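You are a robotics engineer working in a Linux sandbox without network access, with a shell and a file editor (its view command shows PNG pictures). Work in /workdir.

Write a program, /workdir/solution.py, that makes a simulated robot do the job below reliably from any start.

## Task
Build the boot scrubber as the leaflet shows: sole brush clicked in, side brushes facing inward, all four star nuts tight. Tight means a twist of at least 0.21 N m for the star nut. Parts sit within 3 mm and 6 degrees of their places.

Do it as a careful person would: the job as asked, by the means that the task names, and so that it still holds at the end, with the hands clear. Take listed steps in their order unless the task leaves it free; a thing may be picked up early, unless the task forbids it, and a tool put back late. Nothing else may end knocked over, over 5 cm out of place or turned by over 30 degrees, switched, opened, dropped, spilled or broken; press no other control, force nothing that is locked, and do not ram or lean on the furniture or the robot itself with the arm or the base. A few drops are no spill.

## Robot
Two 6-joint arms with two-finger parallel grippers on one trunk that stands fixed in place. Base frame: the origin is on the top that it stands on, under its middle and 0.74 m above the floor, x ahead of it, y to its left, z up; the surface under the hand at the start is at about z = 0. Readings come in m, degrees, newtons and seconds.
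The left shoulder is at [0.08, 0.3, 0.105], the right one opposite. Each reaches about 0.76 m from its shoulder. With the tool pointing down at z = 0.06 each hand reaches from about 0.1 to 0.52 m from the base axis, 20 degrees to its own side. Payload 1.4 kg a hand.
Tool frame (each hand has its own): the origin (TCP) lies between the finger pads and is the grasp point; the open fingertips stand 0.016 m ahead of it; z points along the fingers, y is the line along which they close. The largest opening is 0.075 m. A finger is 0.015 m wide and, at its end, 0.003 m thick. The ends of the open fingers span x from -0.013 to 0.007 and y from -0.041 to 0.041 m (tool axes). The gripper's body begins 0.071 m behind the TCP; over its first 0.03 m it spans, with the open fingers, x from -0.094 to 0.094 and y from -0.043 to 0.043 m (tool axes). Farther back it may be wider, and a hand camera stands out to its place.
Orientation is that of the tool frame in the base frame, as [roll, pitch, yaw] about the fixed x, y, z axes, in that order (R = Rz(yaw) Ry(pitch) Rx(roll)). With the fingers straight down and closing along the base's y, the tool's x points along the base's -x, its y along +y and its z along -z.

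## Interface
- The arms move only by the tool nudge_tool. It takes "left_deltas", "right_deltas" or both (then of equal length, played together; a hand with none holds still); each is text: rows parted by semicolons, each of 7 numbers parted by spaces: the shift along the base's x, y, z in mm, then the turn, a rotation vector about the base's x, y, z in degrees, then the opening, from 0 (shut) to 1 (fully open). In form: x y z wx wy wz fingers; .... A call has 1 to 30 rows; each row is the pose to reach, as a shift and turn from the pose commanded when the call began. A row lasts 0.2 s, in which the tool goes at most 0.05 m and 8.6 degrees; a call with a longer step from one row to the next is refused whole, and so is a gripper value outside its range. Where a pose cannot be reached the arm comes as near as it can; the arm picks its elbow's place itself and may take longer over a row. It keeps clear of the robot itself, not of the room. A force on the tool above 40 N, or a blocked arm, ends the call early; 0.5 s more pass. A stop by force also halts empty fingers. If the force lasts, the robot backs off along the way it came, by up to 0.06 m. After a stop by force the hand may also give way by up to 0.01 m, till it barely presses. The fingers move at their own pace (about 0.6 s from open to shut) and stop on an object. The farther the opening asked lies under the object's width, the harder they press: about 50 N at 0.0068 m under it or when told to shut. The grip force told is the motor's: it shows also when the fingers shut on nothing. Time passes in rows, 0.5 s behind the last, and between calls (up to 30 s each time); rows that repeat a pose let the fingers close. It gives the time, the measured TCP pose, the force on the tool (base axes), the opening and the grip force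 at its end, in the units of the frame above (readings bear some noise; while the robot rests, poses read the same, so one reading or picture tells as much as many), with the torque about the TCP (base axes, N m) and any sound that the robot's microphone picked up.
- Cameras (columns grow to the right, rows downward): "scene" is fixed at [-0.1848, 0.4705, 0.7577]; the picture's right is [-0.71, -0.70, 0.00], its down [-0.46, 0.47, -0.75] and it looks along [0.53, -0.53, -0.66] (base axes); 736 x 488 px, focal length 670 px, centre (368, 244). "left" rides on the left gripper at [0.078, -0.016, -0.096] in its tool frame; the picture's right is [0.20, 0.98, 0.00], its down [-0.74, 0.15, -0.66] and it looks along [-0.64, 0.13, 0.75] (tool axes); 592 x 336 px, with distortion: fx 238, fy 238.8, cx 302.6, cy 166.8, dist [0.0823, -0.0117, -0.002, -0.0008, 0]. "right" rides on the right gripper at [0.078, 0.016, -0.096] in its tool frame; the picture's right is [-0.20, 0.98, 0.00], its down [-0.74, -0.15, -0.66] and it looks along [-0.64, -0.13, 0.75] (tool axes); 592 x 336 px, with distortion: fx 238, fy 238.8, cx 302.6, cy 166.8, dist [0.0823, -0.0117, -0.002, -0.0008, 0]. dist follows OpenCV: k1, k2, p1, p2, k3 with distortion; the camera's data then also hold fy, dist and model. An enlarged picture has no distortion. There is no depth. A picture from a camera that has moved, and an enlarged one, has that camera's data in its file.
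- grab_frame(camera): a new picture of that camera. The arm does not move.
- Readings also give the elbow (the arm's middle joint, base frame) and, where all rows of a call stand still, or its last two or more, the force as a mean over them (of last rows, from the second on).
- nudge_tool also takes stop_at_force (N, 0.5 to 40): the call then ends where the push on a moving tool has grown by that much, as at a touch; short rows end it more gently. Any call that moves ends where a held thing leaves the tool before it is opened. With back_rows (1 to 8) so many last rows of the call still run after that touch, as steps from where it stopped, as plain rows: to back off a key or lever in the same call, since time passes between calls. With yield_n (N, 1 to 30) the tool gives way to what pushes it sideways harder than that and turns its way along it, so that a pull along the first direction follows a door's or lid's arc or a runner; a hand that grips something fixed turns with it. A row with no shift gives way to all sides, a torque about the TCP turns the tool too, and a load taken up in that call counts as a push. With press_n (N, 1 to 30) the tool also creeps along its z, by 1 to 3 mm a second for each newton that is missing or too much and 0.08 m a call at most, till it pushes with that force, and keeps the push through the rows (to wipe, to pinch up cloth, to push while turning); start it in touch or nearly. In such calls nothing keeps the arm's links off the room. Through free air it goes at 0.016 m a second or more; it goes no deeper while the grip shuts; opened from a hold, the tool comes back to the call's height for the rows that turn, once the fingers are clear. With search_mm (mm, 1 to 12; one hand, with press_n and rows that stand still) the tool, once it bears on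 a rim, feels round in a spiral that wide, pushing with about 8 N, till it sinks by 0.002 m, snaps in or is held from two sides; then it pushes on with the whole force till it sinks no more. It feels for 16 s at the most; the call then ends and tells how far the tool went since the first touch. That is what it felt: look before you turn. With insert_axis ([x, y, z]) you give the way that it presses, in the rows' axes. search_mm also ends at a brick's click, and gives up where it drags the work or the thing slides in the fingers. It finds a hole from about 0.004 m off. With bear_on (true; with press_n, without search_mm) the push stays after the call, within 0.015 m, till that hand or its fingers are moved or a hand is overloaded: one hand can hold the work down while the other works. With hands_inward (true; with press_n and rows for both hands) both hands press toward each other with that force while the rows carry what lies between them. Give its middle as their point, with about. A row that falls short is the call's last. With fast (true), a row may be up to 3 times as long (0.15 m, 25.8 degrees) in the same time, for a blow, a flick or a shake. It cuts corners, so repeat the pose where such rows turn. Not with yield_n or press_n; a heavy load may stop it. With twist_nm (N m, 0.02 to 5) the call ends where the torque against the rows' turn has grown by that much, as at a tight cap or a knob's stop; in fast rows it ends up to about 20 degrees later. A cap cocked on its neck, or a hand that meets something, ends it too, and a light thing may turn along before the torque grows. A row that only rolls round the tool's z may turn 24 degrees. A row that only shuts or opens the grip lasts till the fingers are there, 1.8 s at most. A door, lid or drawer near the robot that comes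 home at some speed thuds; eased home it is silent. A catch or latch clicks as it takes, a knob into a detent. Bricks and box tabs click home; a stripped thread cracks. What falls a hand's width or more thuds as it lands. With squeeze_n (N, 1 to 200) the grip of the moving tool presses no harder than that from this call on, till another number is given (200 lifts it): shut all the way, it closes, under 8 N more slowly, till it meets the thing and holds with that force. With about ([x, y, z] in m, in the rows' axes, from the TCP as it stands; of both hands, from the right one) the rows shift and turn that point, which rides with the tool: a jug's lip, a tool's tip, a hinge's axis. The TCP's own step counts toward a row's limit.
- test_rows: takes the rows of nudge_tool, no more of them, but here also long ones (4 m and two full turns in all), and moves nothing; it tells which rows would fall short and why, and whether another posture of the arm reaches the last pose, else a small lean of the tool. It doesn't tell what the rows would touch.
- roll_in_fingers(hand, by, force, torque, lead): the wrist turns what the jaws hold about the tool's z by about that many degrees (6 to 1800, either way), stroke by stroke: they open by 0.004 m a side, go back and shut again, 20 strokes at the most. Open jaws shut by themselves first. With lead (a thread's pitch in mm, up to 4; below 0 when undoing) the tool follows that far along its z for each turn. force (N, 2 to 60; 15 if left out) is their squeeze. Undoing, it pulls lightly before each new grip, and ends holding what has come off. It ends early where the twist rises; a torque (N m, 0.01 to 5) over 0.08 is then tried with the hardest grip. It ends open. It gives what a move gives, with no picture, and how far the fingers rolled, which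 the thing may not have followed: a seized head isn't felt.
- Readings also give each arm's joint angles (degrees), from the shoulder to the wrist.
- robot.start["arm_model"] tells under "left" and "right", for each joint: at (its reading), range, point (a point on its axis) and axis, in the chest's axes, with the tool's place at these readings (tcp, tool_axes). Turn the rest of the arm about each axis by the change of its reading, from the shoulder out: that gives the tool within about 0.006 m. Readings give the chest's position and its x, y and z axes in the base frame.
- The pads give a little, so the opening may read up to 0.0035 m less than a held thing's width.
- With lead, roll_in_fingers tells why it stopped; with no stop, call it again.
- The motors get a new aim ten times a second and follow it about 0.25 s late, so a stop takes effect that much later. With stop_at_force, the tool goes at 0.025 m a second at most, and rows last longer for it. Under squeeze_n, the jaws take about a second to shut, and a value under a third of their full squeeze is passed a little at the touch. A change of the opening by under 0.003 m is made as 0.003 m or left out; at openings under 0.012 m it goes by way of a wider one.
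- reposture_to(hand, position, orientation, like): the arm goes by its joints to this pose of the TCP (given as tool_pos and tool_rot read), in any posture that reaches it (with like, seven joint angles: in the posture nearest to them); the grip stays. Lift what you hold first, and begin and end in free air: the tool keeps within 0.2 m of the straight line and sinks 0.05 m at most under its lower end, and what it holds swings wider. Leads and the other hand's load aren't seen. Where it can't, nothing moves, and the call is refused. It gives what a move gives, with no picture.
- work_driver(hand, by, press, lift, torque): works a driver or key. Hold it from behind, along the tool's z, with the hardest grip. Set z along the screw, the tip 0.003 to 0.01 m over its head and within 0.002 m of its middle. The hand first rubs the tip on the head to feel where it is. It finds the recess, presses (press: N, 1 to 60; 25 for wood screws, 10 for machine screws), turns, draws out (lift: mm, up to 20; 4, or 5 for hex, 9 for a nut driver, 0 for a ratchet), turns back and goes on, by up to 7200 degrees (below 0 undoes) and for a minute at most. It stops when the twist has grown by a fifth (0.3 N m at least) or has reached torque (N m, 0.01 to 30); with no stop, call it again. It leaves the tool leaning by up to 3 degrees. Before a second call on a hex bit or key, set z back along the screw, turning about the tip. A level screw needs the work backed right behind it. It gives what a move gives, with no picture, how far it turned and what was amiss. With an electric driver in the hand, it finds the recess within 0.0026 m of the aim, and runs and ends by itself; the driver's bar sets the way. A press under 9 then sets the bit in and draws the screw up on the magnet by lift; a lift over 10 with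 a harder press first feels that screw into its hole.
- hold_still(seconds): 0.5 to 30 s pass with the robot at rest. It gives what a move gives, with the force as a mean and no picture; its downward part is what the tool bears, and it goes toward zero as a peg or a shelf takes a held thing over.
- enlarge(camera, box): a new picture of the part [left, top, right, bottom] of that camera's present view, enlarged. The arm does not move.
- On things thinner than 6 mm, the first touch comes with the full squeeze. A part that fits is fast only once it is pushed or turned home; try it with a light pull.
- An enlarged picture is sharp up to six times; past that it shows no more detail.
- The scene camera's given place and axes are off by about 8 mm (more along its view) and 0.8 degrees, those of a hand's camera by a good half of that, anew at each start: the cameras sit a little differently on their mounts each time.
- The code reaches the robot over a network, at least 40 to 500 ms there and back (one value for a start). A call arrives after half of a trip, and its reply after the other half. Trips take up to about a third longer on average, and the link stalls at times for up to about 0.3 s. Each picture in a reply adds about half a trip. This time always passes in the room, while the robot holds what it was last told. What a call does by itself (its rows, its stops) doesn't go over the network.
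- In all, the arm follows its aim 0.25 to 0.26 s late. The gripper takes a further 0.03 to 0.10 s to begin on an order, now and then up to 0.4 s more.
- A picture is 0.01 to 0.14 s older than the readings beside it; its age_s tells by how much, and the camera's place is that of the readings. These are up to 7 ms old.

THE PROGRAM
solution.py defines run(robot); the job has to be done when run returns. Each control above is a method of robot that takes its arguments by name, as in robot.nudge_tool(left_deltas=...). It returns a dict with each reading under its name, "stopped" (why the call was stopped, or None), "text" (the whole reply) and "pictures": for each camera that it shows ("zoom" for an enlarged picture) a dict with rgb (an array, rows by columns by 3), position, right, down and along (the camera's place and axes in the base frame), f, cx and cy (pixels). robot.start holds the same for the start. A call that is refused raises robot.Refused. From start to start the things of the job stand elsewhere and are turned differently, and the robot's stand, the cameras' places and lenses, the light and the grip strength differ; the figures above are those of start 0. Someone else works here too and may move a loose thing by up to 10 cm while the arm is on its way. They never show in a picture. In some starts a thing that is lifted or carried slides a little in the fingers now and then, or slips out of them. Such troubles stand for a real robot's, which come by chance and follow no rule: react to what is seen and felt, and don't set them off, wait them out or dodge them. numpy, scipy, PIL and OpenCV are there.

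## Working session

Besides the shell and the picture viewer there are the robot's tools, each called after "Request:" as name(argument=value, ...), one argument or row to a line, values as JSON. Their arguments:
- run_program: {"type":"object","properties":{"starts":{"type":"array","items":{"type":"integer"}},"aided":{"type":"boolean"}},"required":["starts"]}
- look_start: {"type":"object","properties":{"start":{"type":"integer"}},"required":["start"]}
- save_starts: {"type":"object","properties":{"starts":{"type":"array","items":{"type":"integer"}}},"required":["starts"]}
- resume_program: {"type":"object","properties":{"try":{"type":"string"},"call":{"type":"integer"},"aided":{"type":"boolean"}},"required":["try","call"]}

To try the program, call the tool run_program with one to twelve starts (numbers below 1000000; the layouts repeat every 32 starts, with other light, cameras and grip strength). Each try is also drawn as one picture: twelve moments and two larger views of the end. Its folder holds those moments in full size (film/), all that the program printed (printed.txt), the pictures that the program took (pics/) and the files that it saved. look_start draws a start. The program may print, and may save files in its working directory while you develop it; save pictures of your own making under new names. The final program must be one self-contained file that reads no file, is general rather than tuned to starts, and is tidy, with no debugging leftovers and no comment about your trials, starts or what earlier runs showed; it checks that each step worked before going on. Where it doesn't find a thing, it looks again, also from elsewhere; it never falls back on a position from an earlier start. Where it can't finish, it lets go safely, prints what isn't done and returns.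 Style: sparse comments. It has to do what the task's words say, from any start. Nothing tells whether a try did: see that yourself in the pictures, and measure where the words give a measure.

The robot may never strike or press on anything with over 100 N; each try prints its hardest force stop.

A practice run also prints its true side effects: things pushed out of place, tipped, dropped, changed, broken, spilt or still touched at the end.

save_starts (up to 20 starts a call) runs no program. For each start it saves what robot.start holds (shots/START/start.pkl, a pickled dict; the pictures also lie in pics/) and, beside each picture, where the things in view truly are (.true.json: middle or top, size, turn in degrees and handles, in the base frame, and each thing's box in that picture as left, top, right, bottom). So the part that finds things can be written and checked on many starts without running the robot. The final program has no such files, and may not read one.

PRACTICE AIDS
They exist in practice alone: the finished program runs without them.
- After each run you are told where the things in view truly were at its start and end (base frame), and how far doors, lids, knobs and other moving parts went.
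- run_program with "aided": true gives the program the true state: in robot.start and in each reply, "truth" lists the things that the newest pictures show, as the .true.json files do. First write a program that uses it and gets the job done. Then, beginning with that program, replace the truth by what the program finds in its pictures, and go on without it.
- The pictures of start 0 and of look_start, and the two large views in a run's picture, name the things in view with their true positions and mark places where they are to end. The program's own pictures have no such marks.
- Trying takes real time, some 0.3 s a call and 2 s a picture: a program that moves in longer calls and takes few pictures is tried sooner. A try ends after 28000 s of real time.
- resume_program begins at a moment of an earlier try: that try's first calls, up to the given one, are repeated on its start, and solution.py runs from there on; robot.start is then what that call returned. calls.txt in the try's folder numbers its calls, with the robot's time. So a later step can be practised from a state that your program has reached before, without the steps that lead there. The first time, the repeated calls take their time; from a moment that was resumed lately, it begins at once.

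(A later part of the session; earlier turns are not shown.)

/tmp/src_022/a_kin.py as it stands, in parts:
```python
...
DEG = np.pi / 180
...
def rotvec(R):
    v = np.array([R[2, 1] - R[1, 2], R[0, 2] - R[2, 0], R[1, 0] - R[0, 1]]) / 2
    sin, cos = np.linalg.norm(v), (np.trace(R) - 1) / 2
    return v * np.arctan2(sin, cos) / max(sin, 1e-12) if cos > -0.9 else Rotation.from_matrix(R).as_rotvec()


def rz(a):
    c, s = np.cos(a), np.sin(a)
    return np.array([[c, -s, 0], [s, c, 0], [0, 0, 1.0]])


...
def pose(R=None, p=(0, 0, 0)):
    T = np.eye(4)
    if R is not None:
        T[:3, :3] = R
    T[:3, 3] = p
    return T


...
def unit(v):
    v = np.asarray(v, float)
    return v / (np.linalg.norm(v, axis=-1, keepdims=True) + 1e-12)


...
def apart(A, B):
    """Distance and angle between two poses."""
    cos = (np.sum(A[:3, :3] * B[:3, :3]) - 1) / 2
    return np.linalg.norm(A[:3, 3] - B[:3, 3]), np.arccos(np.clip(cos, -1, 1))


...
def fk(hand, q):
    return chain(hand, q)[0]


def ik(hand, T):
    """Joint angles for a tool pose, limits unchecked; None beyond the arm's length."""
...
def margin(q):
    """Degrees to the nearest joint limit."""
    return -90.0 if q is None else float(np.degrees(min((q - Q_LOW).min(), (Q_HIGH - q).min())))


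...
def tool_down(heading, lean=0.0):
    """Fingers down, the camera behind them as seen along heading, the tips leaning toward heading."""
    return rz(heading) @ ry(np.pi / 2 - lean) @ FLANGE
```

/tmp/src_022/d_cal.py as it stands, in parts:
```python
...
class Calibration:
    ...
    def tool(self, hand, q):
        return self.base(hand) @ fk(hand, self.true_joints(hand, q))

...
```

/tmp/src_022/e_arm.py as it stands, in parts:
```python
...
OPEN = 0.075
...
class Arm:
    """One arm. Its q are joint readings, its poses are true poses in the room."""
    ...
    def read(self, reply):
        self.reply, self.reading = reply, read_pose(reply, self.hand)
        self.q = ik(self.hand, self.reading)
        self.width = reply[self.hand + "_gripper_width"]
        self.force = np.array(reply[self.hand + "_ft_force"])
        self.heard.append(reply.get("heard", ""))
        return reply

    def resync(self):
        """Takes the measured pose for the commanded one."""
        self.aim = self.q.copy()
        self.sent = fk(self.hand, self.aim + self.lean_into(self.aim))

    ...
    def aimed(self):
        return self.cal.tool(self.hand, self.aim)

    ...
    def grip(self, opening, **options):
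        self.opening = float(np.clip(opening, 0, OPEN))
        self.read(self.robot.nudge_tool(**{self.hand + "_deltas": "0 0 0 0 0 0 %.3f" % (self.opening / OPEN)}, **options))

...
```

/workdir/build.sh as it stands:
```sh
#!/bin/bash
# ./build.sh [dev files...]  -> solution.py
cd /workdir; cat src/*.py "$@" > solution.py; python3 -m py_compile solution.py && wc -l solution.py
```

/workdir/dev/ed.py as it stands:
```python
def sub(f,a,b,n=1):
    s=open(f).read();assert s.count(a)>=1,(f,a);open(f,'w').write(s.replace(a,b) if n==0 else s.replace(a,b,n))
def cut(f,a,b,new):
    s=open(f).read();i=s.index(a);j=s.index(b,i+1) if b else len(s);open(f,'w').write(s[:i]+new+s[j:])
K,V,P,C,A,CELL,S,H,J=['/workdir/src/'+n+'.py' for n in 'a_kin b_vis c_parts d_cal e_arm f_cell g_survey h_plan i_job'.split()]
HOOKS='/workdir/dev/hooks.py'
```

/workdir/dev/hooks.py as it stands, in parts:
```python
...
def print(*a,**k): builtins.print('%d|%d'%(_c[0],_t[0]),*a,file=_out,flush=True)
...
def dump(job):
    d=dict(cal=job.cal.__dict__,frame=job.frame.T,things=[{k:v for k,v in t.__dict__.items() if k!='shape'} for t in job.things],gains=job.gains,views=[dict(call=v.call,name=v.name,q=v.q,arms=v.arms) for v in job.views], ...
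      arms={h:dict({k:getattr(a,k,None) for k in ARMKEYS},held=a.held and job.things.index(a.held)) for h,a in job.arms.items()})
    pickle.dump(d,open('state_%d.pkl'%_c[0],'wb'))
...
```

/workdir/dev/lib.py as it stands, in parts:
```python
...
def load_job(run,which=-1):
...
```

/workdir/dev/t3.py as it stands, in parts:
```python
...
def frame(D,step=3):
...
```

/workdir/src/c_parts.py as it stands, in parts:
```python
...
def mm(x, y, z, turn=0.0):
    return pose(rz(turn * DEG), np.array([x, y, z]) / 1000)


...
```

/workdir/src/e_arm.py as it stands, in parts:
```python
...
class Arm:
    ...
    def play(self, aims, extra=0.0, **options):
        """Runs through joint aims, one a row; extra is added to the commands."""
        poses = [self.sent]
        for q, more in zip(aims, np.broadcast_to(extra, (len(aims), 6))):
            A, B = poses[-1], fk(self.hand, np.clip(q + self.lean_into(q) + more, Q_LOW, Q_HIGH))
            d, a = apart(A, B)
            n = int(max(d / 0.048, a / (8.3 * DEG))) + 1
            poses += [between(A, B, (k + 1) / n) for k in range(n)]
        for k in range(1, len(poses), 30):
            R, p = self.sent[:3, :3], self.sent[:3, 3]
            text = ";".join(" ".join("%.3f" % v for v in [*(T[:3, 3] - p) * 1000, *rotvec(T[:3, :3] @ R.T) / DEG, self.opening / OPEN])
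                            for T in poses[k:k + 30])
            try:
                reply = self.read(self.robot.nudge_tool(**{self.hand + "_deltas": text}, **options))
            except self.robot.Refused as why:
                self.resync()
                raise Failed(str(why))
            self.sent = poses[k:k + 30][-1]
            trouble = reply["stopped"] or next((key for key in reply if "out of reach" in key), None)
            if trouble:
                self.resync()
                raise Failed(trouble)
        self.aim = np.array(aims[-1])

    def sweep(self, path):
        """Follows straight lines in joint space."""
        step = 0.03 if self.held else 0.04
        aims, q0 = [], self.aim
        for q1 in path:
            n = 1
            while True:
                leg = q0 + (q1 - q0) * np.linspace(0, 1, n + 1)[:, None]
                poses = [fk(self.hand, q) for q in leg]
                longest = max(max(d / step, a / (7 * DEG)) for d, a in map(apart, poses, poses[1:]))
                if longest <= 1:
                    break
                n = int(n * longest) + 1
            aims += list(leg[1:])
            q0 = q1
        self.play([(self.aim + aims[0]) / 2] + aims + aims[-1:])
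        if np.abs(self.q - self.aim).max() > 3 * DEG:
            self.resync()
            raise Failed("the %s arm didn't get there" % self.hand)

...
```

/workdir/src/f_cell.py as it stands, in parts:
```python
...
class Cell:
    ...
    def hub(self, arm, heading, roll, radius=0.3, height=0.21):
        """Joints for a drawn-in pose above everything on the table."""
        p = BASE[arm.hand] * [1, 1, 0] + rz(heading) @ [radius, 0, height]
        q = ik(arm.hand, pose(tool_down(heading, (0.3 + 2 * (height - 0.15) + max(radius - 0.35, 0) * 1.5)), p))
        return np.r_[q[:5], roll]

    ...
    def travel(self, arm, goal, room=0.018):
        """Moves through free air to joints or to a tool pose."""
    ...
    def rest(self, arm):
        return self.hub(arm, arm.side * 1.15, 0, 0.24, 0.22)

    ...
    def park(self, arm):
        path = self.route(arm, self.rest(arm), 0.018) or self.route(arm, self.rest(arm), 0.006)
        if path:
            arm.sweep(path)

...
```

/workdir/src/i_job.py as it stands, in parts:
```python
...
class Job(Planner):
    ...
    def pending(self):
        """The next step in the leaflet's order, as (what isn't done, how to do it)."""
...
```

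View /workdir/dev/v/a.png

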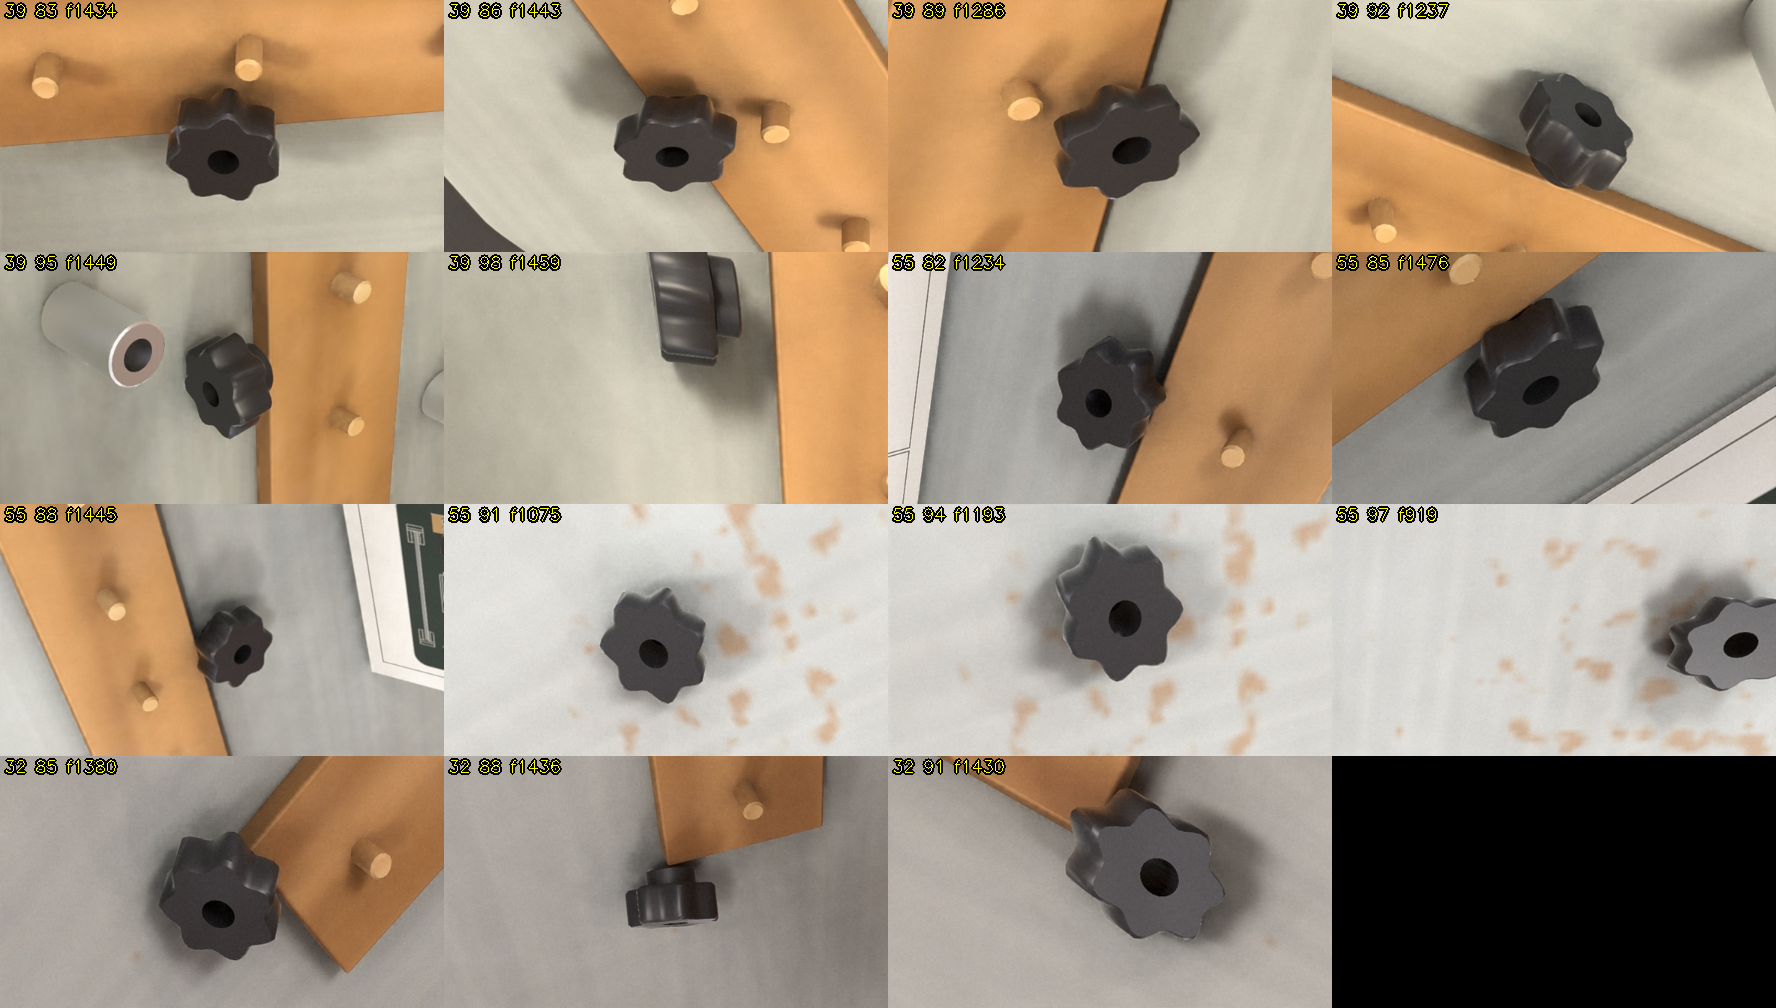

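```bash
cd /workdir && grep -n -B12 -m1 "out of reach" runs/023_start40/out.txt | cut -c1-220; grep -A40 -m1 "out of reach" runs/023_start40/out.txt | cut -c1-220 | head -50; tail -22 runs/023_start40/out.txt | cut -c1-200
```

```text
220-260|598   glide right at [374.47  35.2  132.37] err [ 0.58 -0.23 -3.85] dq [-0.02  0.47  0.07 -0.05 -0.13  0.03] F [-0.3 -1.7 -1.4] M [0.04, -0.03, 0.0] w 16.3
221-261|601   glide right at [374.99  34.81  89.67] err [ 1.09 -0.61 -1.55] dq [-0.07  0.5  -0.47  0.42 -0.25  0.15] F [2.5 2.5 0.3] M [-0.05, 0.02, -0.01] w 16.3
222-262|605   glide right at [374.61  35.4   49.77] err [ 0.71 -0.03  3.55] dq [ 0.02 -0.5   0.1  -0.11 -0.3   0.1 ] F [ 0.3 -1.2  0.5] M [-0.05, -0.02, 0.0] w 16.3
223-263|606   grip right at [374.41  35.59  49.66] err [0.51 0.17 3.45] dq [ 0.06 -0.49  0.1  -0.12 -0.31  0.13] F [-1.  -0.4 -0.3] M [-0.03, 0.01, 0.0] w 30.3
224-264|608   glide right at [355.35  30.15  72.28] err [-0.82 -1.43 -3.89] dq [ 0.07  0.18  0.55 -0.24 -0.29  0.2 ] F [-0.4 -1.6 -1.4] M [0.0, 0.0, 0.03] w 30.3
225-265|608  frame right sup 0.66 201 x [-0.48  0.42 -0.05  0.01  0.02 -0.05] sd [0.28 0.29 0.24] 
226-265|608  thing sleeve sup 0.78 111 x [ 1.32  0.63  0.01 -0.11 -0.2  -0.  ]
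227-265|608    seat 3 off [1.26 0.65 0.01]
228-265|608 MISFIT sleeve 1.4
229-265|608 STEP fetch cpu 71
230-265|608 PLAN side brush [155.2  183.94  22.  ] tilt 0 seat 1 right cost 1.5 lean 30 skew 0 open 75 cpu 0.1
231-265|608   route None cpu 0.3
232:266|613    ! right hand out of reach, approached as far as the arm can row 11 (row 11: the arm would meet the other arm; short by 0.021 m and 1.0 degrees)
266|613    ! right hand out of reach, approached as far as the arm can row 11 (row 11: the arm would meet the other arm; short by 0.021 m and 1.0 degrees)
266|613 TROUBLE right hand out of reach, approached as far as the arm can
267|614   grip right at [127.44 159.51  71.99] err [0.1 0.  0. ] dq [-0.01 -0.    0.   -0.01  0.   -0.01] F [ 0.1 -3.  -0.7] M [0.05, 0.0, 0.04] w 30.3
268|615   grip right at [127.55 159.61  72.08] err [0.2  0.1  0.09] dq [ 0.01  0.01 -0.02  0.01 -0.12  0.09] F [ 0.6 -1.5 -0.7] M [0.01, 0.04, 0.0] w 44.3
269|615  frame scene sup 0.69 1057 x [ 0.39  0.19 -0.1  -0.03  0.    0.14] sd [0.16 0.23 0.41] 
269|615 STEP fetch cpu 72
269|615 PLAN side brush [ 252.61 -355.47   22.09] tilt 0 seat 0 right cost 2.8 lean -20 skew 0 open 75 cpu 0.1
270|617    ! right hand out of reach, approached as far as the arm can row 1 (row 1: the arm would meet the other arm; short by 0.009 m and 0.0 degrees)
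270|617 TROUBLE right hand out of reach, approached as far as the arm can
271|618   grip right at [127.43 159.86  72.18] err [0. 0. 0.] dq [0. 0. 0. 0. 0. 0.] F [-0.1 -0.7  0.4] M [0.02, -0.02, 0.04] w 44.3
272|619   grip right at [127.6  159.49  73.89] err [ 0.17 -0.37  1.7 ] dq [ 0.    0.05 -0.48  0.57 -0.08 -0.02] F [-0.9 -0.1  0.1] M [-0.04, 0.0, 0.02] w 58.2
273|619  frame scene sup 0.68 1058 x [ 0.04  0.06 -0.08 -0.02 -0.    0.01] sd [0.15 0.22 0.38] 
273|619 STEP fetch cpu 72
273|619 PLAN side brush [155.2  183.94  22.  ] tilt 0 seat 1 right cost 4.9 lean 40 skew 0 open 75 cpu 1.4
275|625   grip right at [107.85 161.59  58.77] err [5.68 0.44 2.25] dq [-0.45  0.77 -1.63  1.51 -0.76 -0.1 ] F [-0.1  1.8  0.3] M [0.0, -0.06, -0.05] w 75.0
276|625  thing side brush sup 0.82 218 x [ 1.03 -0.03 -0.41 -0.14  0.08 -0.08]
278|630    ! right hand out of reach, approached as far as the arm can row 1 (row 1: the arm would meet the robot's body; short by 0.005 m and 1.0 degrees)
278|630 TROUBLE right hand out of reach, approached as far as the arm can
279|631   grip right at [125.43 172.74  58.71] err [-0.1  0.   0.3] dq [ 0.02  0.05 -0.15  0.19 -0.04  0.14] F [ 0.  -1.4 -1.6] M [0.05, -0.04, 0.02] w 75.0
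280|632   grip right at [125.33 172.84  58.5 ] err [-0.2   0.1   0.09] dq [ 0.03  0.03 -0.07  0.06 -0.01  0.03] F [-0.9 -1.8 -0.3] M [0.0, 0.01, -0.01] w 75.0
281|633    ! right hand out of reach, approached as far as the arm can row 1 (row 1: the arm would meet the other arm; short by 0.005 m and 0.0 degrees)
282|635    ! right hand out of reach, approached as far as the arm can row 1 (row 1: the arm would meet the other arm; short by 0.01 m and 0.0 degrees)
283|635  frame scene sup 0.71 1057 x [ 0.01  0.03 -0.07 -0.01 -0.   -0.  ] sd [0.14 0.21 0.35] 
283|635 STEP fetch cpu 74
283|635 PLAN side brush [154.76 184.91  21.59] tilt 0 seat 1 right cost 5.9 lean 20 skew 0 open 75 cpu 0.9
284|637    ! right hand out of reach, approached as far as the arm can row 1 (row 1: the arm would meet the other arm; short by 0.001 m and 3.0 degrees)
284|637 TROUBLE right hand out of reach, approached as far as the arm can
285|638   grip right at [121.9  173.7   60.05] err [-0.   0.   0.1] dq [ 0.   -0.   -0.02  0.02  0.    0.  ] F [-0.5 -1.1 -1.2] M [0.01, -0.01, 0.03] w 75.0
286|639   grip right at [121.7  173.8   60.04] err [-0.2   0.1   0.09] dq [ 0.05 -0.06  0.11 -0.15 -0.07 -0.09] F [ 0.6 -0.4 -1. ] M [0.03, 0.03, 0.01] w 75.0
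287|640    ! right hand out of reach, approached as far as the arm can row 1 (row 1: the arm would meet the other arm; short by 0.01 m and 1.0 degrees)
288|641    ! right hand out of reach, approached as far as the arm can row 1 (row 1: the arm would meet the other arm; short by 0.009 m and 0.0 degrees)
289|641  frame scene sup 0.71 1057 x [ 0.01  0.02 -0.06 -0.01 -0.   -0.  ] sd [0.14 0.2  0.33] 
289|641 STEP fetch cpu 75
289|641 PLAN side brush [ 252.61 -355.47   22.09] tilt 0 seat 0 right cost 6.8 lean -20 skew 0 open 75 cpu 1.4
289|641   route None cpu 0.1
291|651   grip right at [ 249.73 -356.68   96.53] err [ 0.11 -1.02  4.49] dq [-0.17 -1.12 -0.24  0.25 -0.14 -0.01] F [-1.1  0.3  0.4] M [-0.01, -0.03, 0.01] w 75.0
292|651  thing side brush sup 0.88 174 x [-0.58  3.07 -0.15  0.02  0.03  0.29]
294|660   settle right at [ 265.4  -354.22   68.76] err [ 0.48  0.41 -0.49] dq [ 0.09 -0.07  0.1  -0.23  0.07 -0.06] F [-0.7  0.1 -0.1] M [0.01, -0.03, -0.01] w 75.0
295|663   glide right at [ 250.42 -354.7    27.6 ] err [0.81 1.63 0.64] dq [ 0.3  -0.07 -0.14  0.12  0.22  0.15] F [1.3 0.1 0.3] M [0.02, 0.01, 0.01] w 75.0
296|665   grip right at [ 250.05 -355.88   27.3 ] err [0.43 0.45 0.34] dq [-0.04 -0.05 -0.1   0.06  0.24 -0.07] F [1.4 0.2 1.7] M [0.02, 0.08, 0.02] w 51.6
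297|668   glide right at [ 248.06 -354.86   56.3 ] err [-1.55  1.47 -0.67] dq [ 0.21 -0.13  0.42 -0.07  0.17  0.01] F [ 0.4 -0.3 -1.9] M [0.01, -0.05, -0.03] w 51.6
376|773    ! right hand out of reach, approached as far as the arm can row 1 (row 1: the arm would meet the other arm; short by 0.004 m and 0.0 degrees)
376|773 CRASH Traceback (most recent call last):
  File "solution.py", line 2284, in run
    else: _run(robot)
          ~~~~^^^^^^^
  File "solution.py", line 2177, in run
    job.leave()
    ~~~~~~~~~^^
  File "solution.py", line 2162, in leave
    self.park(arm)
    ~~~~~~~~~^^^^^
  File "solution.py", line 1082, in park
    arm.sweep(path)
    ~~~~~~~~~^^^^^^
  File "solution.py", line 882, in sweep
    self.play([(self.aim + aims[0]) / 2] + aims + aims[-1:])
    ~~~~~~~~~^^^^^^^^^^^^^^^^^^^^^^^^^^^^^^^^^^^^^^^^^^^^^^^
  File "solution.py", line 864, in play
    raise Failed(trouble)
<run_path>.Failed: right hand out of reach, approached as far as the arm can

376|773 CPU 91 s, 311 MB
```

```bash
cd /workdir && for r in 32 44 55; do grep -B5 -A7 -m1 "didn't get there" runs/023_start$r/out.txt | cut -c1-220; echo; done; sed -n 124,130p runs/023_start44/calls.txt | cut -c1-400
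```

```text
547|1215  thing nut sup 0.66 162 x [ 0.68 -0.88  0.04  0.07  0.32 -2.4 ]
547|1215    seat 2 off [-0.25 -1.15  0.04]
547|1215 MISFIT nut 1.2
547|1215 STEP tighten cpu 100
547|1215 STROKES 2 ('right', 22, 20) cpu 0.7
548|1220 TROUBLE the right arm didn't get there
549|1220   grip right at [311.32  38.51 170.8 ] err [0.4  0.31 0.25] dq [-0.   -0.09  0.09 -0.21 -0.05  0.08] F [-1.2 -1.1 -0.7] M [0.08, -0.03, 0.01] w 42.5
550|1222   grip right at [311.61  38.82 170.99] err [0.7  0.62 0.44] dq [-0.02  0.02 -0.11 -0.1  -0.01 -0.22] F [-0.7 -0.9 -0.9] M [0.05, -0.06, -0.05] w 56.6
551|1222  frame scene sup 0.53 277 x [-0.19  0.07  0.41 -0.03  0.01 -0.05] sd [1.66 0.51 1.32] 
551|1222 STEP tighten cpu 103
551|1222 STROKES 2 ('left', 20, 10) cpu 0.7
553|1232 TROUBLE the right arm didn't get there
554|1232  frame scene sup 0.49 344 x [ 0.02  0.01  0.07 -0.02  0.02 -0.03] sd [1.45 0.48 1.12] 

122|249   glide left at [408.57 168.51  42.61] err [-0.37 -0.66  1.79] dq [-0.04 -0.32  0.04  0.08 -0.2   0.18] F [ 0.1 -1.   0.3] M [0.04, 0.03, 0.02] w 29.4
123|250   grip left at [408.77 168.71  42.42] err [-0.17 -0.46  1.59] dq [-0.04 -0.25 -0.01  0.08 -0.07 -0.  ] F [-1.2  1.2  0.2] M [-0.09, -0.05, -0.02] w 4.8
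124|252   glide left at [408.8  168.72  67.86] err [-0.13 -0.45 -2.97] dq [-0.04  0.37  0.17 -0.26 -0.06 -0.06] F [ 1.4 -0.4 -2.7] M [0.06, 0.0, 0.0] w 4.8
125|252  held sup 0.85 80 views 1 x [-1.56 -0.08 -0.95 -0.04  0.52  0.05] cpu 0.4
125|252 STEP deliver cpu 34
126|257 TROUBLE the left arm didn't get there
127|258   grip left at [359.51 -70.18 206.17] err [-0.  -0.   0.1] dq [ 0.    0.04 -0.1   0.06  0.    0.  ] F [-1.2  3.1 -4.8] M [0.0, 0.01, -0.03] w 4.8
128|258  frame scene sup 0.69 579 x [-0.44 -0.38  0.05  0.01 -0.01 -0.14] sd [0.25 0.13 0.41] 
128|258 STEP deliver cpu 34
129|259 TROUBLE the left arm didn't get there
130|260   grip left at [361.65 -71.85 201.01] err [ 0.  -0.1 -0. ] dq [-0.01  0.1  -0.19  0.09  0.   -0.01] F [-1.6  2.  -4.1] M [0.01, 0.01, -0.02] w 4.8
131|260  frame scene sup 0.71 583 x [ 0.04  0.03  0.03  0.01 -0.01 -0.  ] sd [0.24 0.12 0.39] 
131|260 STEP deliver cpu 34

1393|2892   glide right at [ 374.66 -183.47   22.44] err [ 0.45 -0.84  1.98] dq [-0.22 -0.18 -0.28  0.43  0.16 -0.27] F [-0.9 -0.2  1.2] M [0.02, -0.01, -0.02] w 54.9
1394|2893   grip right at [ 374.98 -183.66   21.3 ] err [ 0.76 -1.04  0.84] dq [-0.27 -0.19  0.05 -0.09  0.18 -0.32] F [-0.2 -0.2  0.3] M [0.0, -0.02, 0.01] w 28.3
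1395|2895   glide right at [ 373.9  -183.94   48.77] err [-0.31 -1.31 -1.69] dq [-0.24  0.18  0.16 -0.06  0.16 -0.29] F [ 1.3  0.8 -0.1] M [-0.01, 0.04, 0.01] w 28.3
1396|2895  held sup 0.61 145 views 1 x [ 1.3   0.48 -0.88  0.17 -0.38  1.06] cpu 0.9
1396|2895 STEP deliver cpu 316
1397|2900 TROUBLE the right arm didn't get there
1398|2901   grip right at [349.28  53.07 207.16] err [0.  0.1 0.1] dq [ 0.02  0.08 -0.17  0.09 -0.05  0.1 ] F [-2.5 -3.5 -2.8] M [0.09, -0.07, 0.01] w 28.3
1399|2901  frame scene sup 0.57 780 x [ 0.13 -0.44 -0.01 -0.    0.    0.11] sd [0.2  0.19 0.29] 
1399|2901 STEP deliver cpu 317
1400|2904 TROUBLE the right arm didn't get there
1401|2905   grip right at [340.61  36.44 188.44] err [-0.09 -0.01 -0.28] dq [ 0.04  0.05 -0.02  0.05 -0.08  0.01] F [1.6 1.5 1.7] M [-0.02, -0.03, 0.01] w 28.3
1402|2907   glide right at [341.21  36.07 204.4 ] err [ 0.51 -0.38  5.66] dq [-0.14 -0.92  0.31 -0.53  0.17 -0.3 ] F [-2.  -1.9 -2.7] M [0.02, 0.0, -0.01] w 28.3
1403|2907  frame scene sup 0.58 792 x [-0.01 -0.02 -0.01 -0.    0.    0.  ] sd [0.2  0.18 0.29] 

124 252.8 s nudge_tool
125 253.1 s grab_frame
126 257.1 s nudge_tool
127 258.0 s nudge_tool
128 258.2 s enlarge
129 259.9 s nudge_tool
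130 260.8 s nudge_tool
```

```bash
cd /workdir && cat > dev/m1.py <<'EOF'
exec(open('/workdir/dev/lib.py').read())
class Stop(Exception): pass
def sweep(arm,path):
    print('  from',arm.aim/DEG)
    for q in path: print('  ',q/DEG,arm.cal.tool(arm.hand,q)[:3,3]*1000)
    raise Stop
Arm.sweep=sweep
for run,call,what in (('023_start32',547,'t'),('023_start44',125,'d'),('023_start44',128,'d'),('023_start55',1396,'d'),('023_start55',1399,'d')):
    job=load_job(run,call);print(run,call)
    for a in job.arms.values(): a.width=getattr(a,'span',None) or .04
    try: job.pending()()
    except Stop: pass
EOF
python3 dev/m1.py; grep -A14 "^551|1222 STROKES" runs/023_start32/out.txt | cut -c1-200; cat dev/guard.py dev/y4.py
```

```text
023_start32 547
  from [56.91  6.61 90.26 49.57  1.26  2.67]
   [ 51.72  30.72  52.71  88.62  21.44 -76.95] [305.09  28.25 167.64]
023_start44 125
  from [-19.13  16.67  96.56  51.74 -15.51  48.17]
   [-49.9   42.94  26.82  83.29 -11.95  33.34] [360.57 -70.58 200.05]
023_start44 128
  from [-49.85  40.28  30.54  80.9  -12.36  33.83]
   [-49.9   43.68  25.43  83.96 -11.99  33.48] [361.11 -71.3  200.05]
023_start55 1396
  from [ 21.01   5.21 115.33  36.54   3.03  -1.12]
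   [51.64 39.87 30.12 86.88 -0.86 11.52] [342.82  45.66 200.04]
023_start55 1399
  from [51.31 38.89 30.74 83.85 -0.06 11.05]
   [54.34 30.75 45.57 80.67 -1.7  13.98] [314.86  41.3  200.04]
551|1222 STROKES 2 ('left', 20, 10) cpu 0.7
553|1232 TROUBLE the right arm didn't get there
554|1232  frame scene sup 0.49 344 x [ 0.02  0.01  0.07 -0.02  0.02 -0.03] sd [1.45 0.48 1.12] 
554|1232 STEP tighten cpu 106
554|1232 STROKES 2 ('left', 21, 20) cpu 0.7
557|1241   grip left at [271.69  34.81 167.98] err [-1.74  0.05  0.35] dq [ 0.02 -0.56  0.65 -0.41 -0.49  0.14] F [-0.9  1.2 -0.4] M [-0.02, 0.0, -0.04] w 45.5
558|1241  frame left sup 0.66 230 x [ 1.07  0.57 -0.21  0.04 -0.07  0.04] sd [0.36 0.42 0.36] 
561|1252   settle left at [276.62  37.9  153.36] err [-0.66  0.33 -0.07] dq [-0.04 -0.16  0.22 -0.09 -0.04  0.18] F [ 1.1 -1.2  0.4] M [0.0, 0.03, 0.04] w 45.5
562|1254   glide left at [285.66  42.54 123.33] err [-0.87  0.53 -1.9 ] dq [-0.06  0.11  0.27  0.01  0.03 -0.16] F [-0.2 -1.7  0.1] M [-0.01, 0.03, 0.02] w 45.5
563|1255   grip left at [286.05  41.43 123.59] err [-0.48 -0.58 -1.64] dq [-0.09  0.12  0.21 -0.16 -0.04 -0.3 ] F [ 0.4 -1.9  2. ] M [0.02, 0.01, -0.02] w 28.9
564|1260   SCREW 150 False lag 0.4 left at [295.53  50.56 122.92] err [ 1.77  2.38 -2.31] dq [-0.09  0.26  0.11 -0.09  1.18 -0.42] F [-1.2  1.   0.2] M [0.1, -0.03, 0.04] w 28.9
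565|1261   grip left at [295.22  50.35 123.02] err [ 1.46  2.17 -2.21] dq [-0.15  0.23  0.12 -0.09  1.18 -0.48] F [-1.5  1.1 -1. ] M [0.01, -0.05, 0.0] w 45.9
567|1268   grip left at [287.27  41.45 126.29] err [ 0.74 -0.56  1.58] dq [ 0.2  -0.33  0.09 -0.39 -0.36  0.32] F [ 1.   0.2 -0.2] M [0.0, 0.0, -0.01] w 28.9
568|1273   SCREW 149 False lag 0.8 left at [294.61  48.48 125.69] err [0.85 0.31 0.98] dq [ 0.08  0.04 -0.28  0.05  0.13 -0.72] F [-1.7  0.2 -0.4] M [0.18, 0.27, -0.04] w 28.5
569|1274   grip left at [294.19  48.05 125.68] err [ 0.43 -0.12  0.97] dq [-0.06  0.06 -0.3   0.06  0.23 -0.77] F [-1.3  0.6  0. ] M [-0.03, -0.02, -0.02] w 45.5
exec(open('/workdir/dev/lib.py').read())
import re,collections
P=pickle.load(open('/workdir/runs/020_start5/probe.pkl','rb'))
class R: start=start_of(5)
job=Job(R);arm=job.arms['left'];job.cal.x[:]=0
base=Shape().prism(ring(50,12,(60,300)),0,150,METAL,0,0,0).done()
pole=Shape().solid([[x + dx, y, z] for x, y in ring(30, 8) for dx, z in ((0, 30), (-160, 543))]).prism(ring(48, 12), 0, 35, METAL, 0, 0, 0).done()
for want,shape in(('base',base),('pole',pole)):
  res=[]
  for tag,qs,t in P:
    if tag!=want: continue
    m=re.search(r'row (\d+): the arm would meet',t);first=int(m[1])-1 if m else None
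    def gap(q):
        B,r=arm.balls(q,.075);B,r=B[:-9],r[:-9];g=[shape.gap(B[i:i+1],r[i:i+1],.2) for i in range(len(r))];i=int(np.argmin(g))
        return g[i]*1000,apply(inv(fk('left',q)),B[i])*1000,B[i]*1000
    if first is None: res.append((min(gap(q)[0] for q in qs[::3]),'ok'))
    elif first>0: g=gap(qs[first]);res.append((g[0],'bad',round(gap(qs[first-1])[0]),g[1].round(),g[2].round()))
    else: res.append((gap(qs[0])[0],'bad0'))
  res.sort(key=lambda r:-r[0]);bad=[r for r in res if r[1]=='bad']
  print(want,len(bad),'ok min',[round(r[0]) for r in res if r[1]=='ok'][-10:],'bad0',[round(r[0]) for r in res if r[1]=='bad0'])
  for r in bad[:14]+bad[14::8]: print('  ',round(r[0]),*r[2:])
def work(job):
    job.frame.T=mm(2000,0,0)
    for arm in job.arms.values(): job.park(arm)
    arm=job.arms['left'];out=[];rng=np.random.default_rng(0)
    def probe(qs,tag):
        R,p=arm.sent[:3,:3],arm.sent[:3,3]
        Ts=[fk('left',q) for q in qs]
        text=";".join(" ".join("%.3f"%v for v in [*(T[:3,3]-p)*1000,*rotvec(T[:3,:3]@R.T)/DEG,1]) for T in Ts)
        try: r=job.robot.r.test_rows(left_deltas=text)
        except Exception as e: print(e);return
        out.append((tag,np.array(qs),r['text']));pickle.dump(out,open('probe.pkl','wb'))
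    job.travel(arm,job.hub(arm,0,0,.32,.15))
    for k in range(150):
        lean=rng.uniform(-25,45)*DEG;z=rng.choice([.018,.03,.06,.1,.14]);head=rng.uniform(-115,115)*DEG
        qs=[ik('left',pose(tool_down(head,lean),[.06+r,.3,z])) for r in np.linspace(.3,.1,26)]
        qs=[q for q in qs if margin(q)>1]
        if len(qs)>5: probe(qs,'base')
    job.travel(arm,job.hub(arm,-1.2,0,.3,.15))
    for k in range(80):
        lean=rng.uniform(-10,45)*DEG;z=rng.choice([.02,.03,.06,.12,.18]);head=rng.uniform(-100,100)*DEG;r=rng.uniform(.22,.45)
        qs=[ik('left',pose(tool_down(a+head,lean),BASE['left']*[1,1,0]+rz(a)@[r,0,z])) for a in np.linspace(-1.1,-1.9,28)]
        qs=[q for q in qs if margin(q)>1]
        if len(qs)>5: probe(qs,'pole')
```

```bash
cd /workdir && python3 - <<'EOF'
exec(open('/workdir/dev/ed.py').read())
sub(A,'''        if np.abs(self.q - self.aim).max() > 3 * DEG:
''','''        d, a = apart(self.tool(), self.aimed())
        if d > 0.02 or a > 6 * DEG:
''')
sub(A,'''            except self.robot.Refused as why:
                self.resync()
''','''            except self.robot.Refused as why:
''')
sub(CELL,'''self.hub(arm, arm.side * 1.15, 0, 0.24, 0.22)''','''self.hub(arm, arm.side * 1.4, 0, 0.27, 0.22)''')
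EOF
cat > dev/y6.py <<'EOF'
def work(job):
    job.frame.T=mm(2000,0,0)
    for arm in job.arms.values(): job.park(arm);print(arm.aim/DEG)
    job.leash=1
    arm,oth=job.arms['right'],job.arms['left'];out=[];rng=np.random.default_rng(0)
    def probe(qs,tag):
        R,p=arm.sent[:3,:3],arm.sent[:3,3]
        Ts=[fk('right',q) for q in qs]
        text=";".join(" ".join("%.3f"%v for v in [*(T[:3,3]-p)*1000,*rotvec(T[:3,:3]@R.T)/DEG,arm.opening/OPEN]) for T in Ts)
        try: r=job.robot.r.test_rows(right_deltas=text)
        except Exception as e: print(e);return
        out.append((tag,np.array(qs),r['text'],oth.aim.copy(),oth.width,arm.width));pickle.dump(out,open('probe.pkl','wb'))
    job.travel(arm,job.hub(arm,1.0,0,.36,.2))
    for k in range(150):
        lean=rng.uniform(15,50)*DEG;z=rng.choice([.018,.03,.06,.1,.14,.2]);head=rng.uniform(-70,70)*DEG;a=rng.uniform(-1.5,-.6)
        qs=[ik('right',pose(tool_down(1.3+head,lean),np.r_[.06,.3,z]+r*rz(a)[:,0])) for r in np.linspace(.3,.08,28)]
        qs=[q for q in qs if margin(q)>1]
        if len(qs)>5: probe(qs,'base')
    job.park(arm)
    for lean0,roll0,w in ((30,0,.005),(50,0,.005),(50,90,.045),(20,45,.045)):
        oth.grip(w);arm.grip(w+.02)
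        G=pose(tool_down(-np.pi/2,lean0*DEG)@rz(roll0*DEG),[.25,.02,.19]);job.travel(oth,ik('left',G))
        for k in range(40):
            lean=rng.uniform(10,70)*DEG;head=rng.uniform(-50,50)*DEG;roll=rng.choice([0,0,90,-90,45])*DEG;d=unit([rng.uniform(-.5,.5),-1,rng.uniform(-.2,.7)])
            qs=[ik('right',pose(tool_down(np.pi/2+head,lean)@rz(roll),G[:3,3]+r*d)) for r in np.linspace(.15,.01,29)]
            qs=[q for q in qs if margin(q)>1]
            if len(qs)>5: probe(qs,'hand')
EOF
./build.sh dev/hooks.py dev/y6.py
```

```text
2313 solution.py
```

Request:
run_program(
  starts=[40],
  aided=true,
)

```text
start 40: the program ran to its end; ended at 140 s after 288 calls; force stops 0; side effects: none; picture: runs/024_start40/film.png
truly, at the start (base frame, m): scrubber frame middle [0.297, -0.065, 0.058], turned 13.0 degrees; side brush middle [0.154, 0.179, 0.022], turned 113.0 degrees; side brush middle [0.251, -0.361, 0.022], turned 96.0 degrees; scraper bar middle [0.467, 0.192, 0.031], turned -95.0 degrees; spacer sleeve middle [0.503, 0.05, 0.019], turned 28.0 degrees; spacer sleeve middle [0.562, -0.348, 0.019], turned -122.0 degrees; spacer sleeve middle [0.372, -0.324, 0.019], turned 141.0 degrees; spacer sleeve middle [0.39, -0.256, 0.019], turned -54.0 degrees; sole brush middle [0.3, 0.354, 0.023], turned 45.0 degrees; star nut middle [0.685, -0.387, 0.009], turned 76.0 degrees; star nut middle [0.552, -0.005, 0.009], turned -47.0 degrees; star nut middle [0.387, -0.402, 0.009], turned -18.0 degrees; star nut middle [0.388, -0.473, 0.009], turned -87.0 degrees; long peg board middle [0.5, -0.24, 0.01], turned -90.0 degrees; slotted stand middle [0.467, 0.192, 0.013], turned -95.0 degrees; leaflet middle [0.693, -0.112, 0.133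], turned -90.0 degrees
truly, at the end (base frame, m): scrubber frame middle [0.297, -0.065, 0.058], turned 13.0 degrees; side brush middle [0.154, 0.179, 0.022], turned 113.0 degrees; side brush middle [0.251, -0.361, 0.022], turned 96.0 degrees; scraper bar middle [0.467, 0.192, 0.031], turned -95.0 degrees; spacer sleeve middle [0.503, 0.05, 0.019], turned 28.0 degrees; spacer sleeve middle [0.562, -0.348, 0.019], turned -122.0 degrees; spacer sleeve middle [0.372, -0.324, 0.019], turned 141.0 degrees; spacer sleeve middle [0.39, -0.256, 0.019], turned -54.0 degrees; sole brush middle [0.3, 0.354, 0.023], turned 45.0 degrees; star nut middle [0.685, -0.387, 0.009], turned 76.0 degrees; star nut middle [0.552, -0.005, 0.009], turned -47.0 degrees; star nut middle [0.387, -0.402, 0.009], turned -18.0 degrees; star nut middle [0.388, -0.473, 0.009], turned -87.0 degrees; slotted stand middle [0.467, 0.192, 0.013], turned -95.0 degrees; long peg board middle [0.5, -0.24, 0.01], turned -90.0 degrees
```

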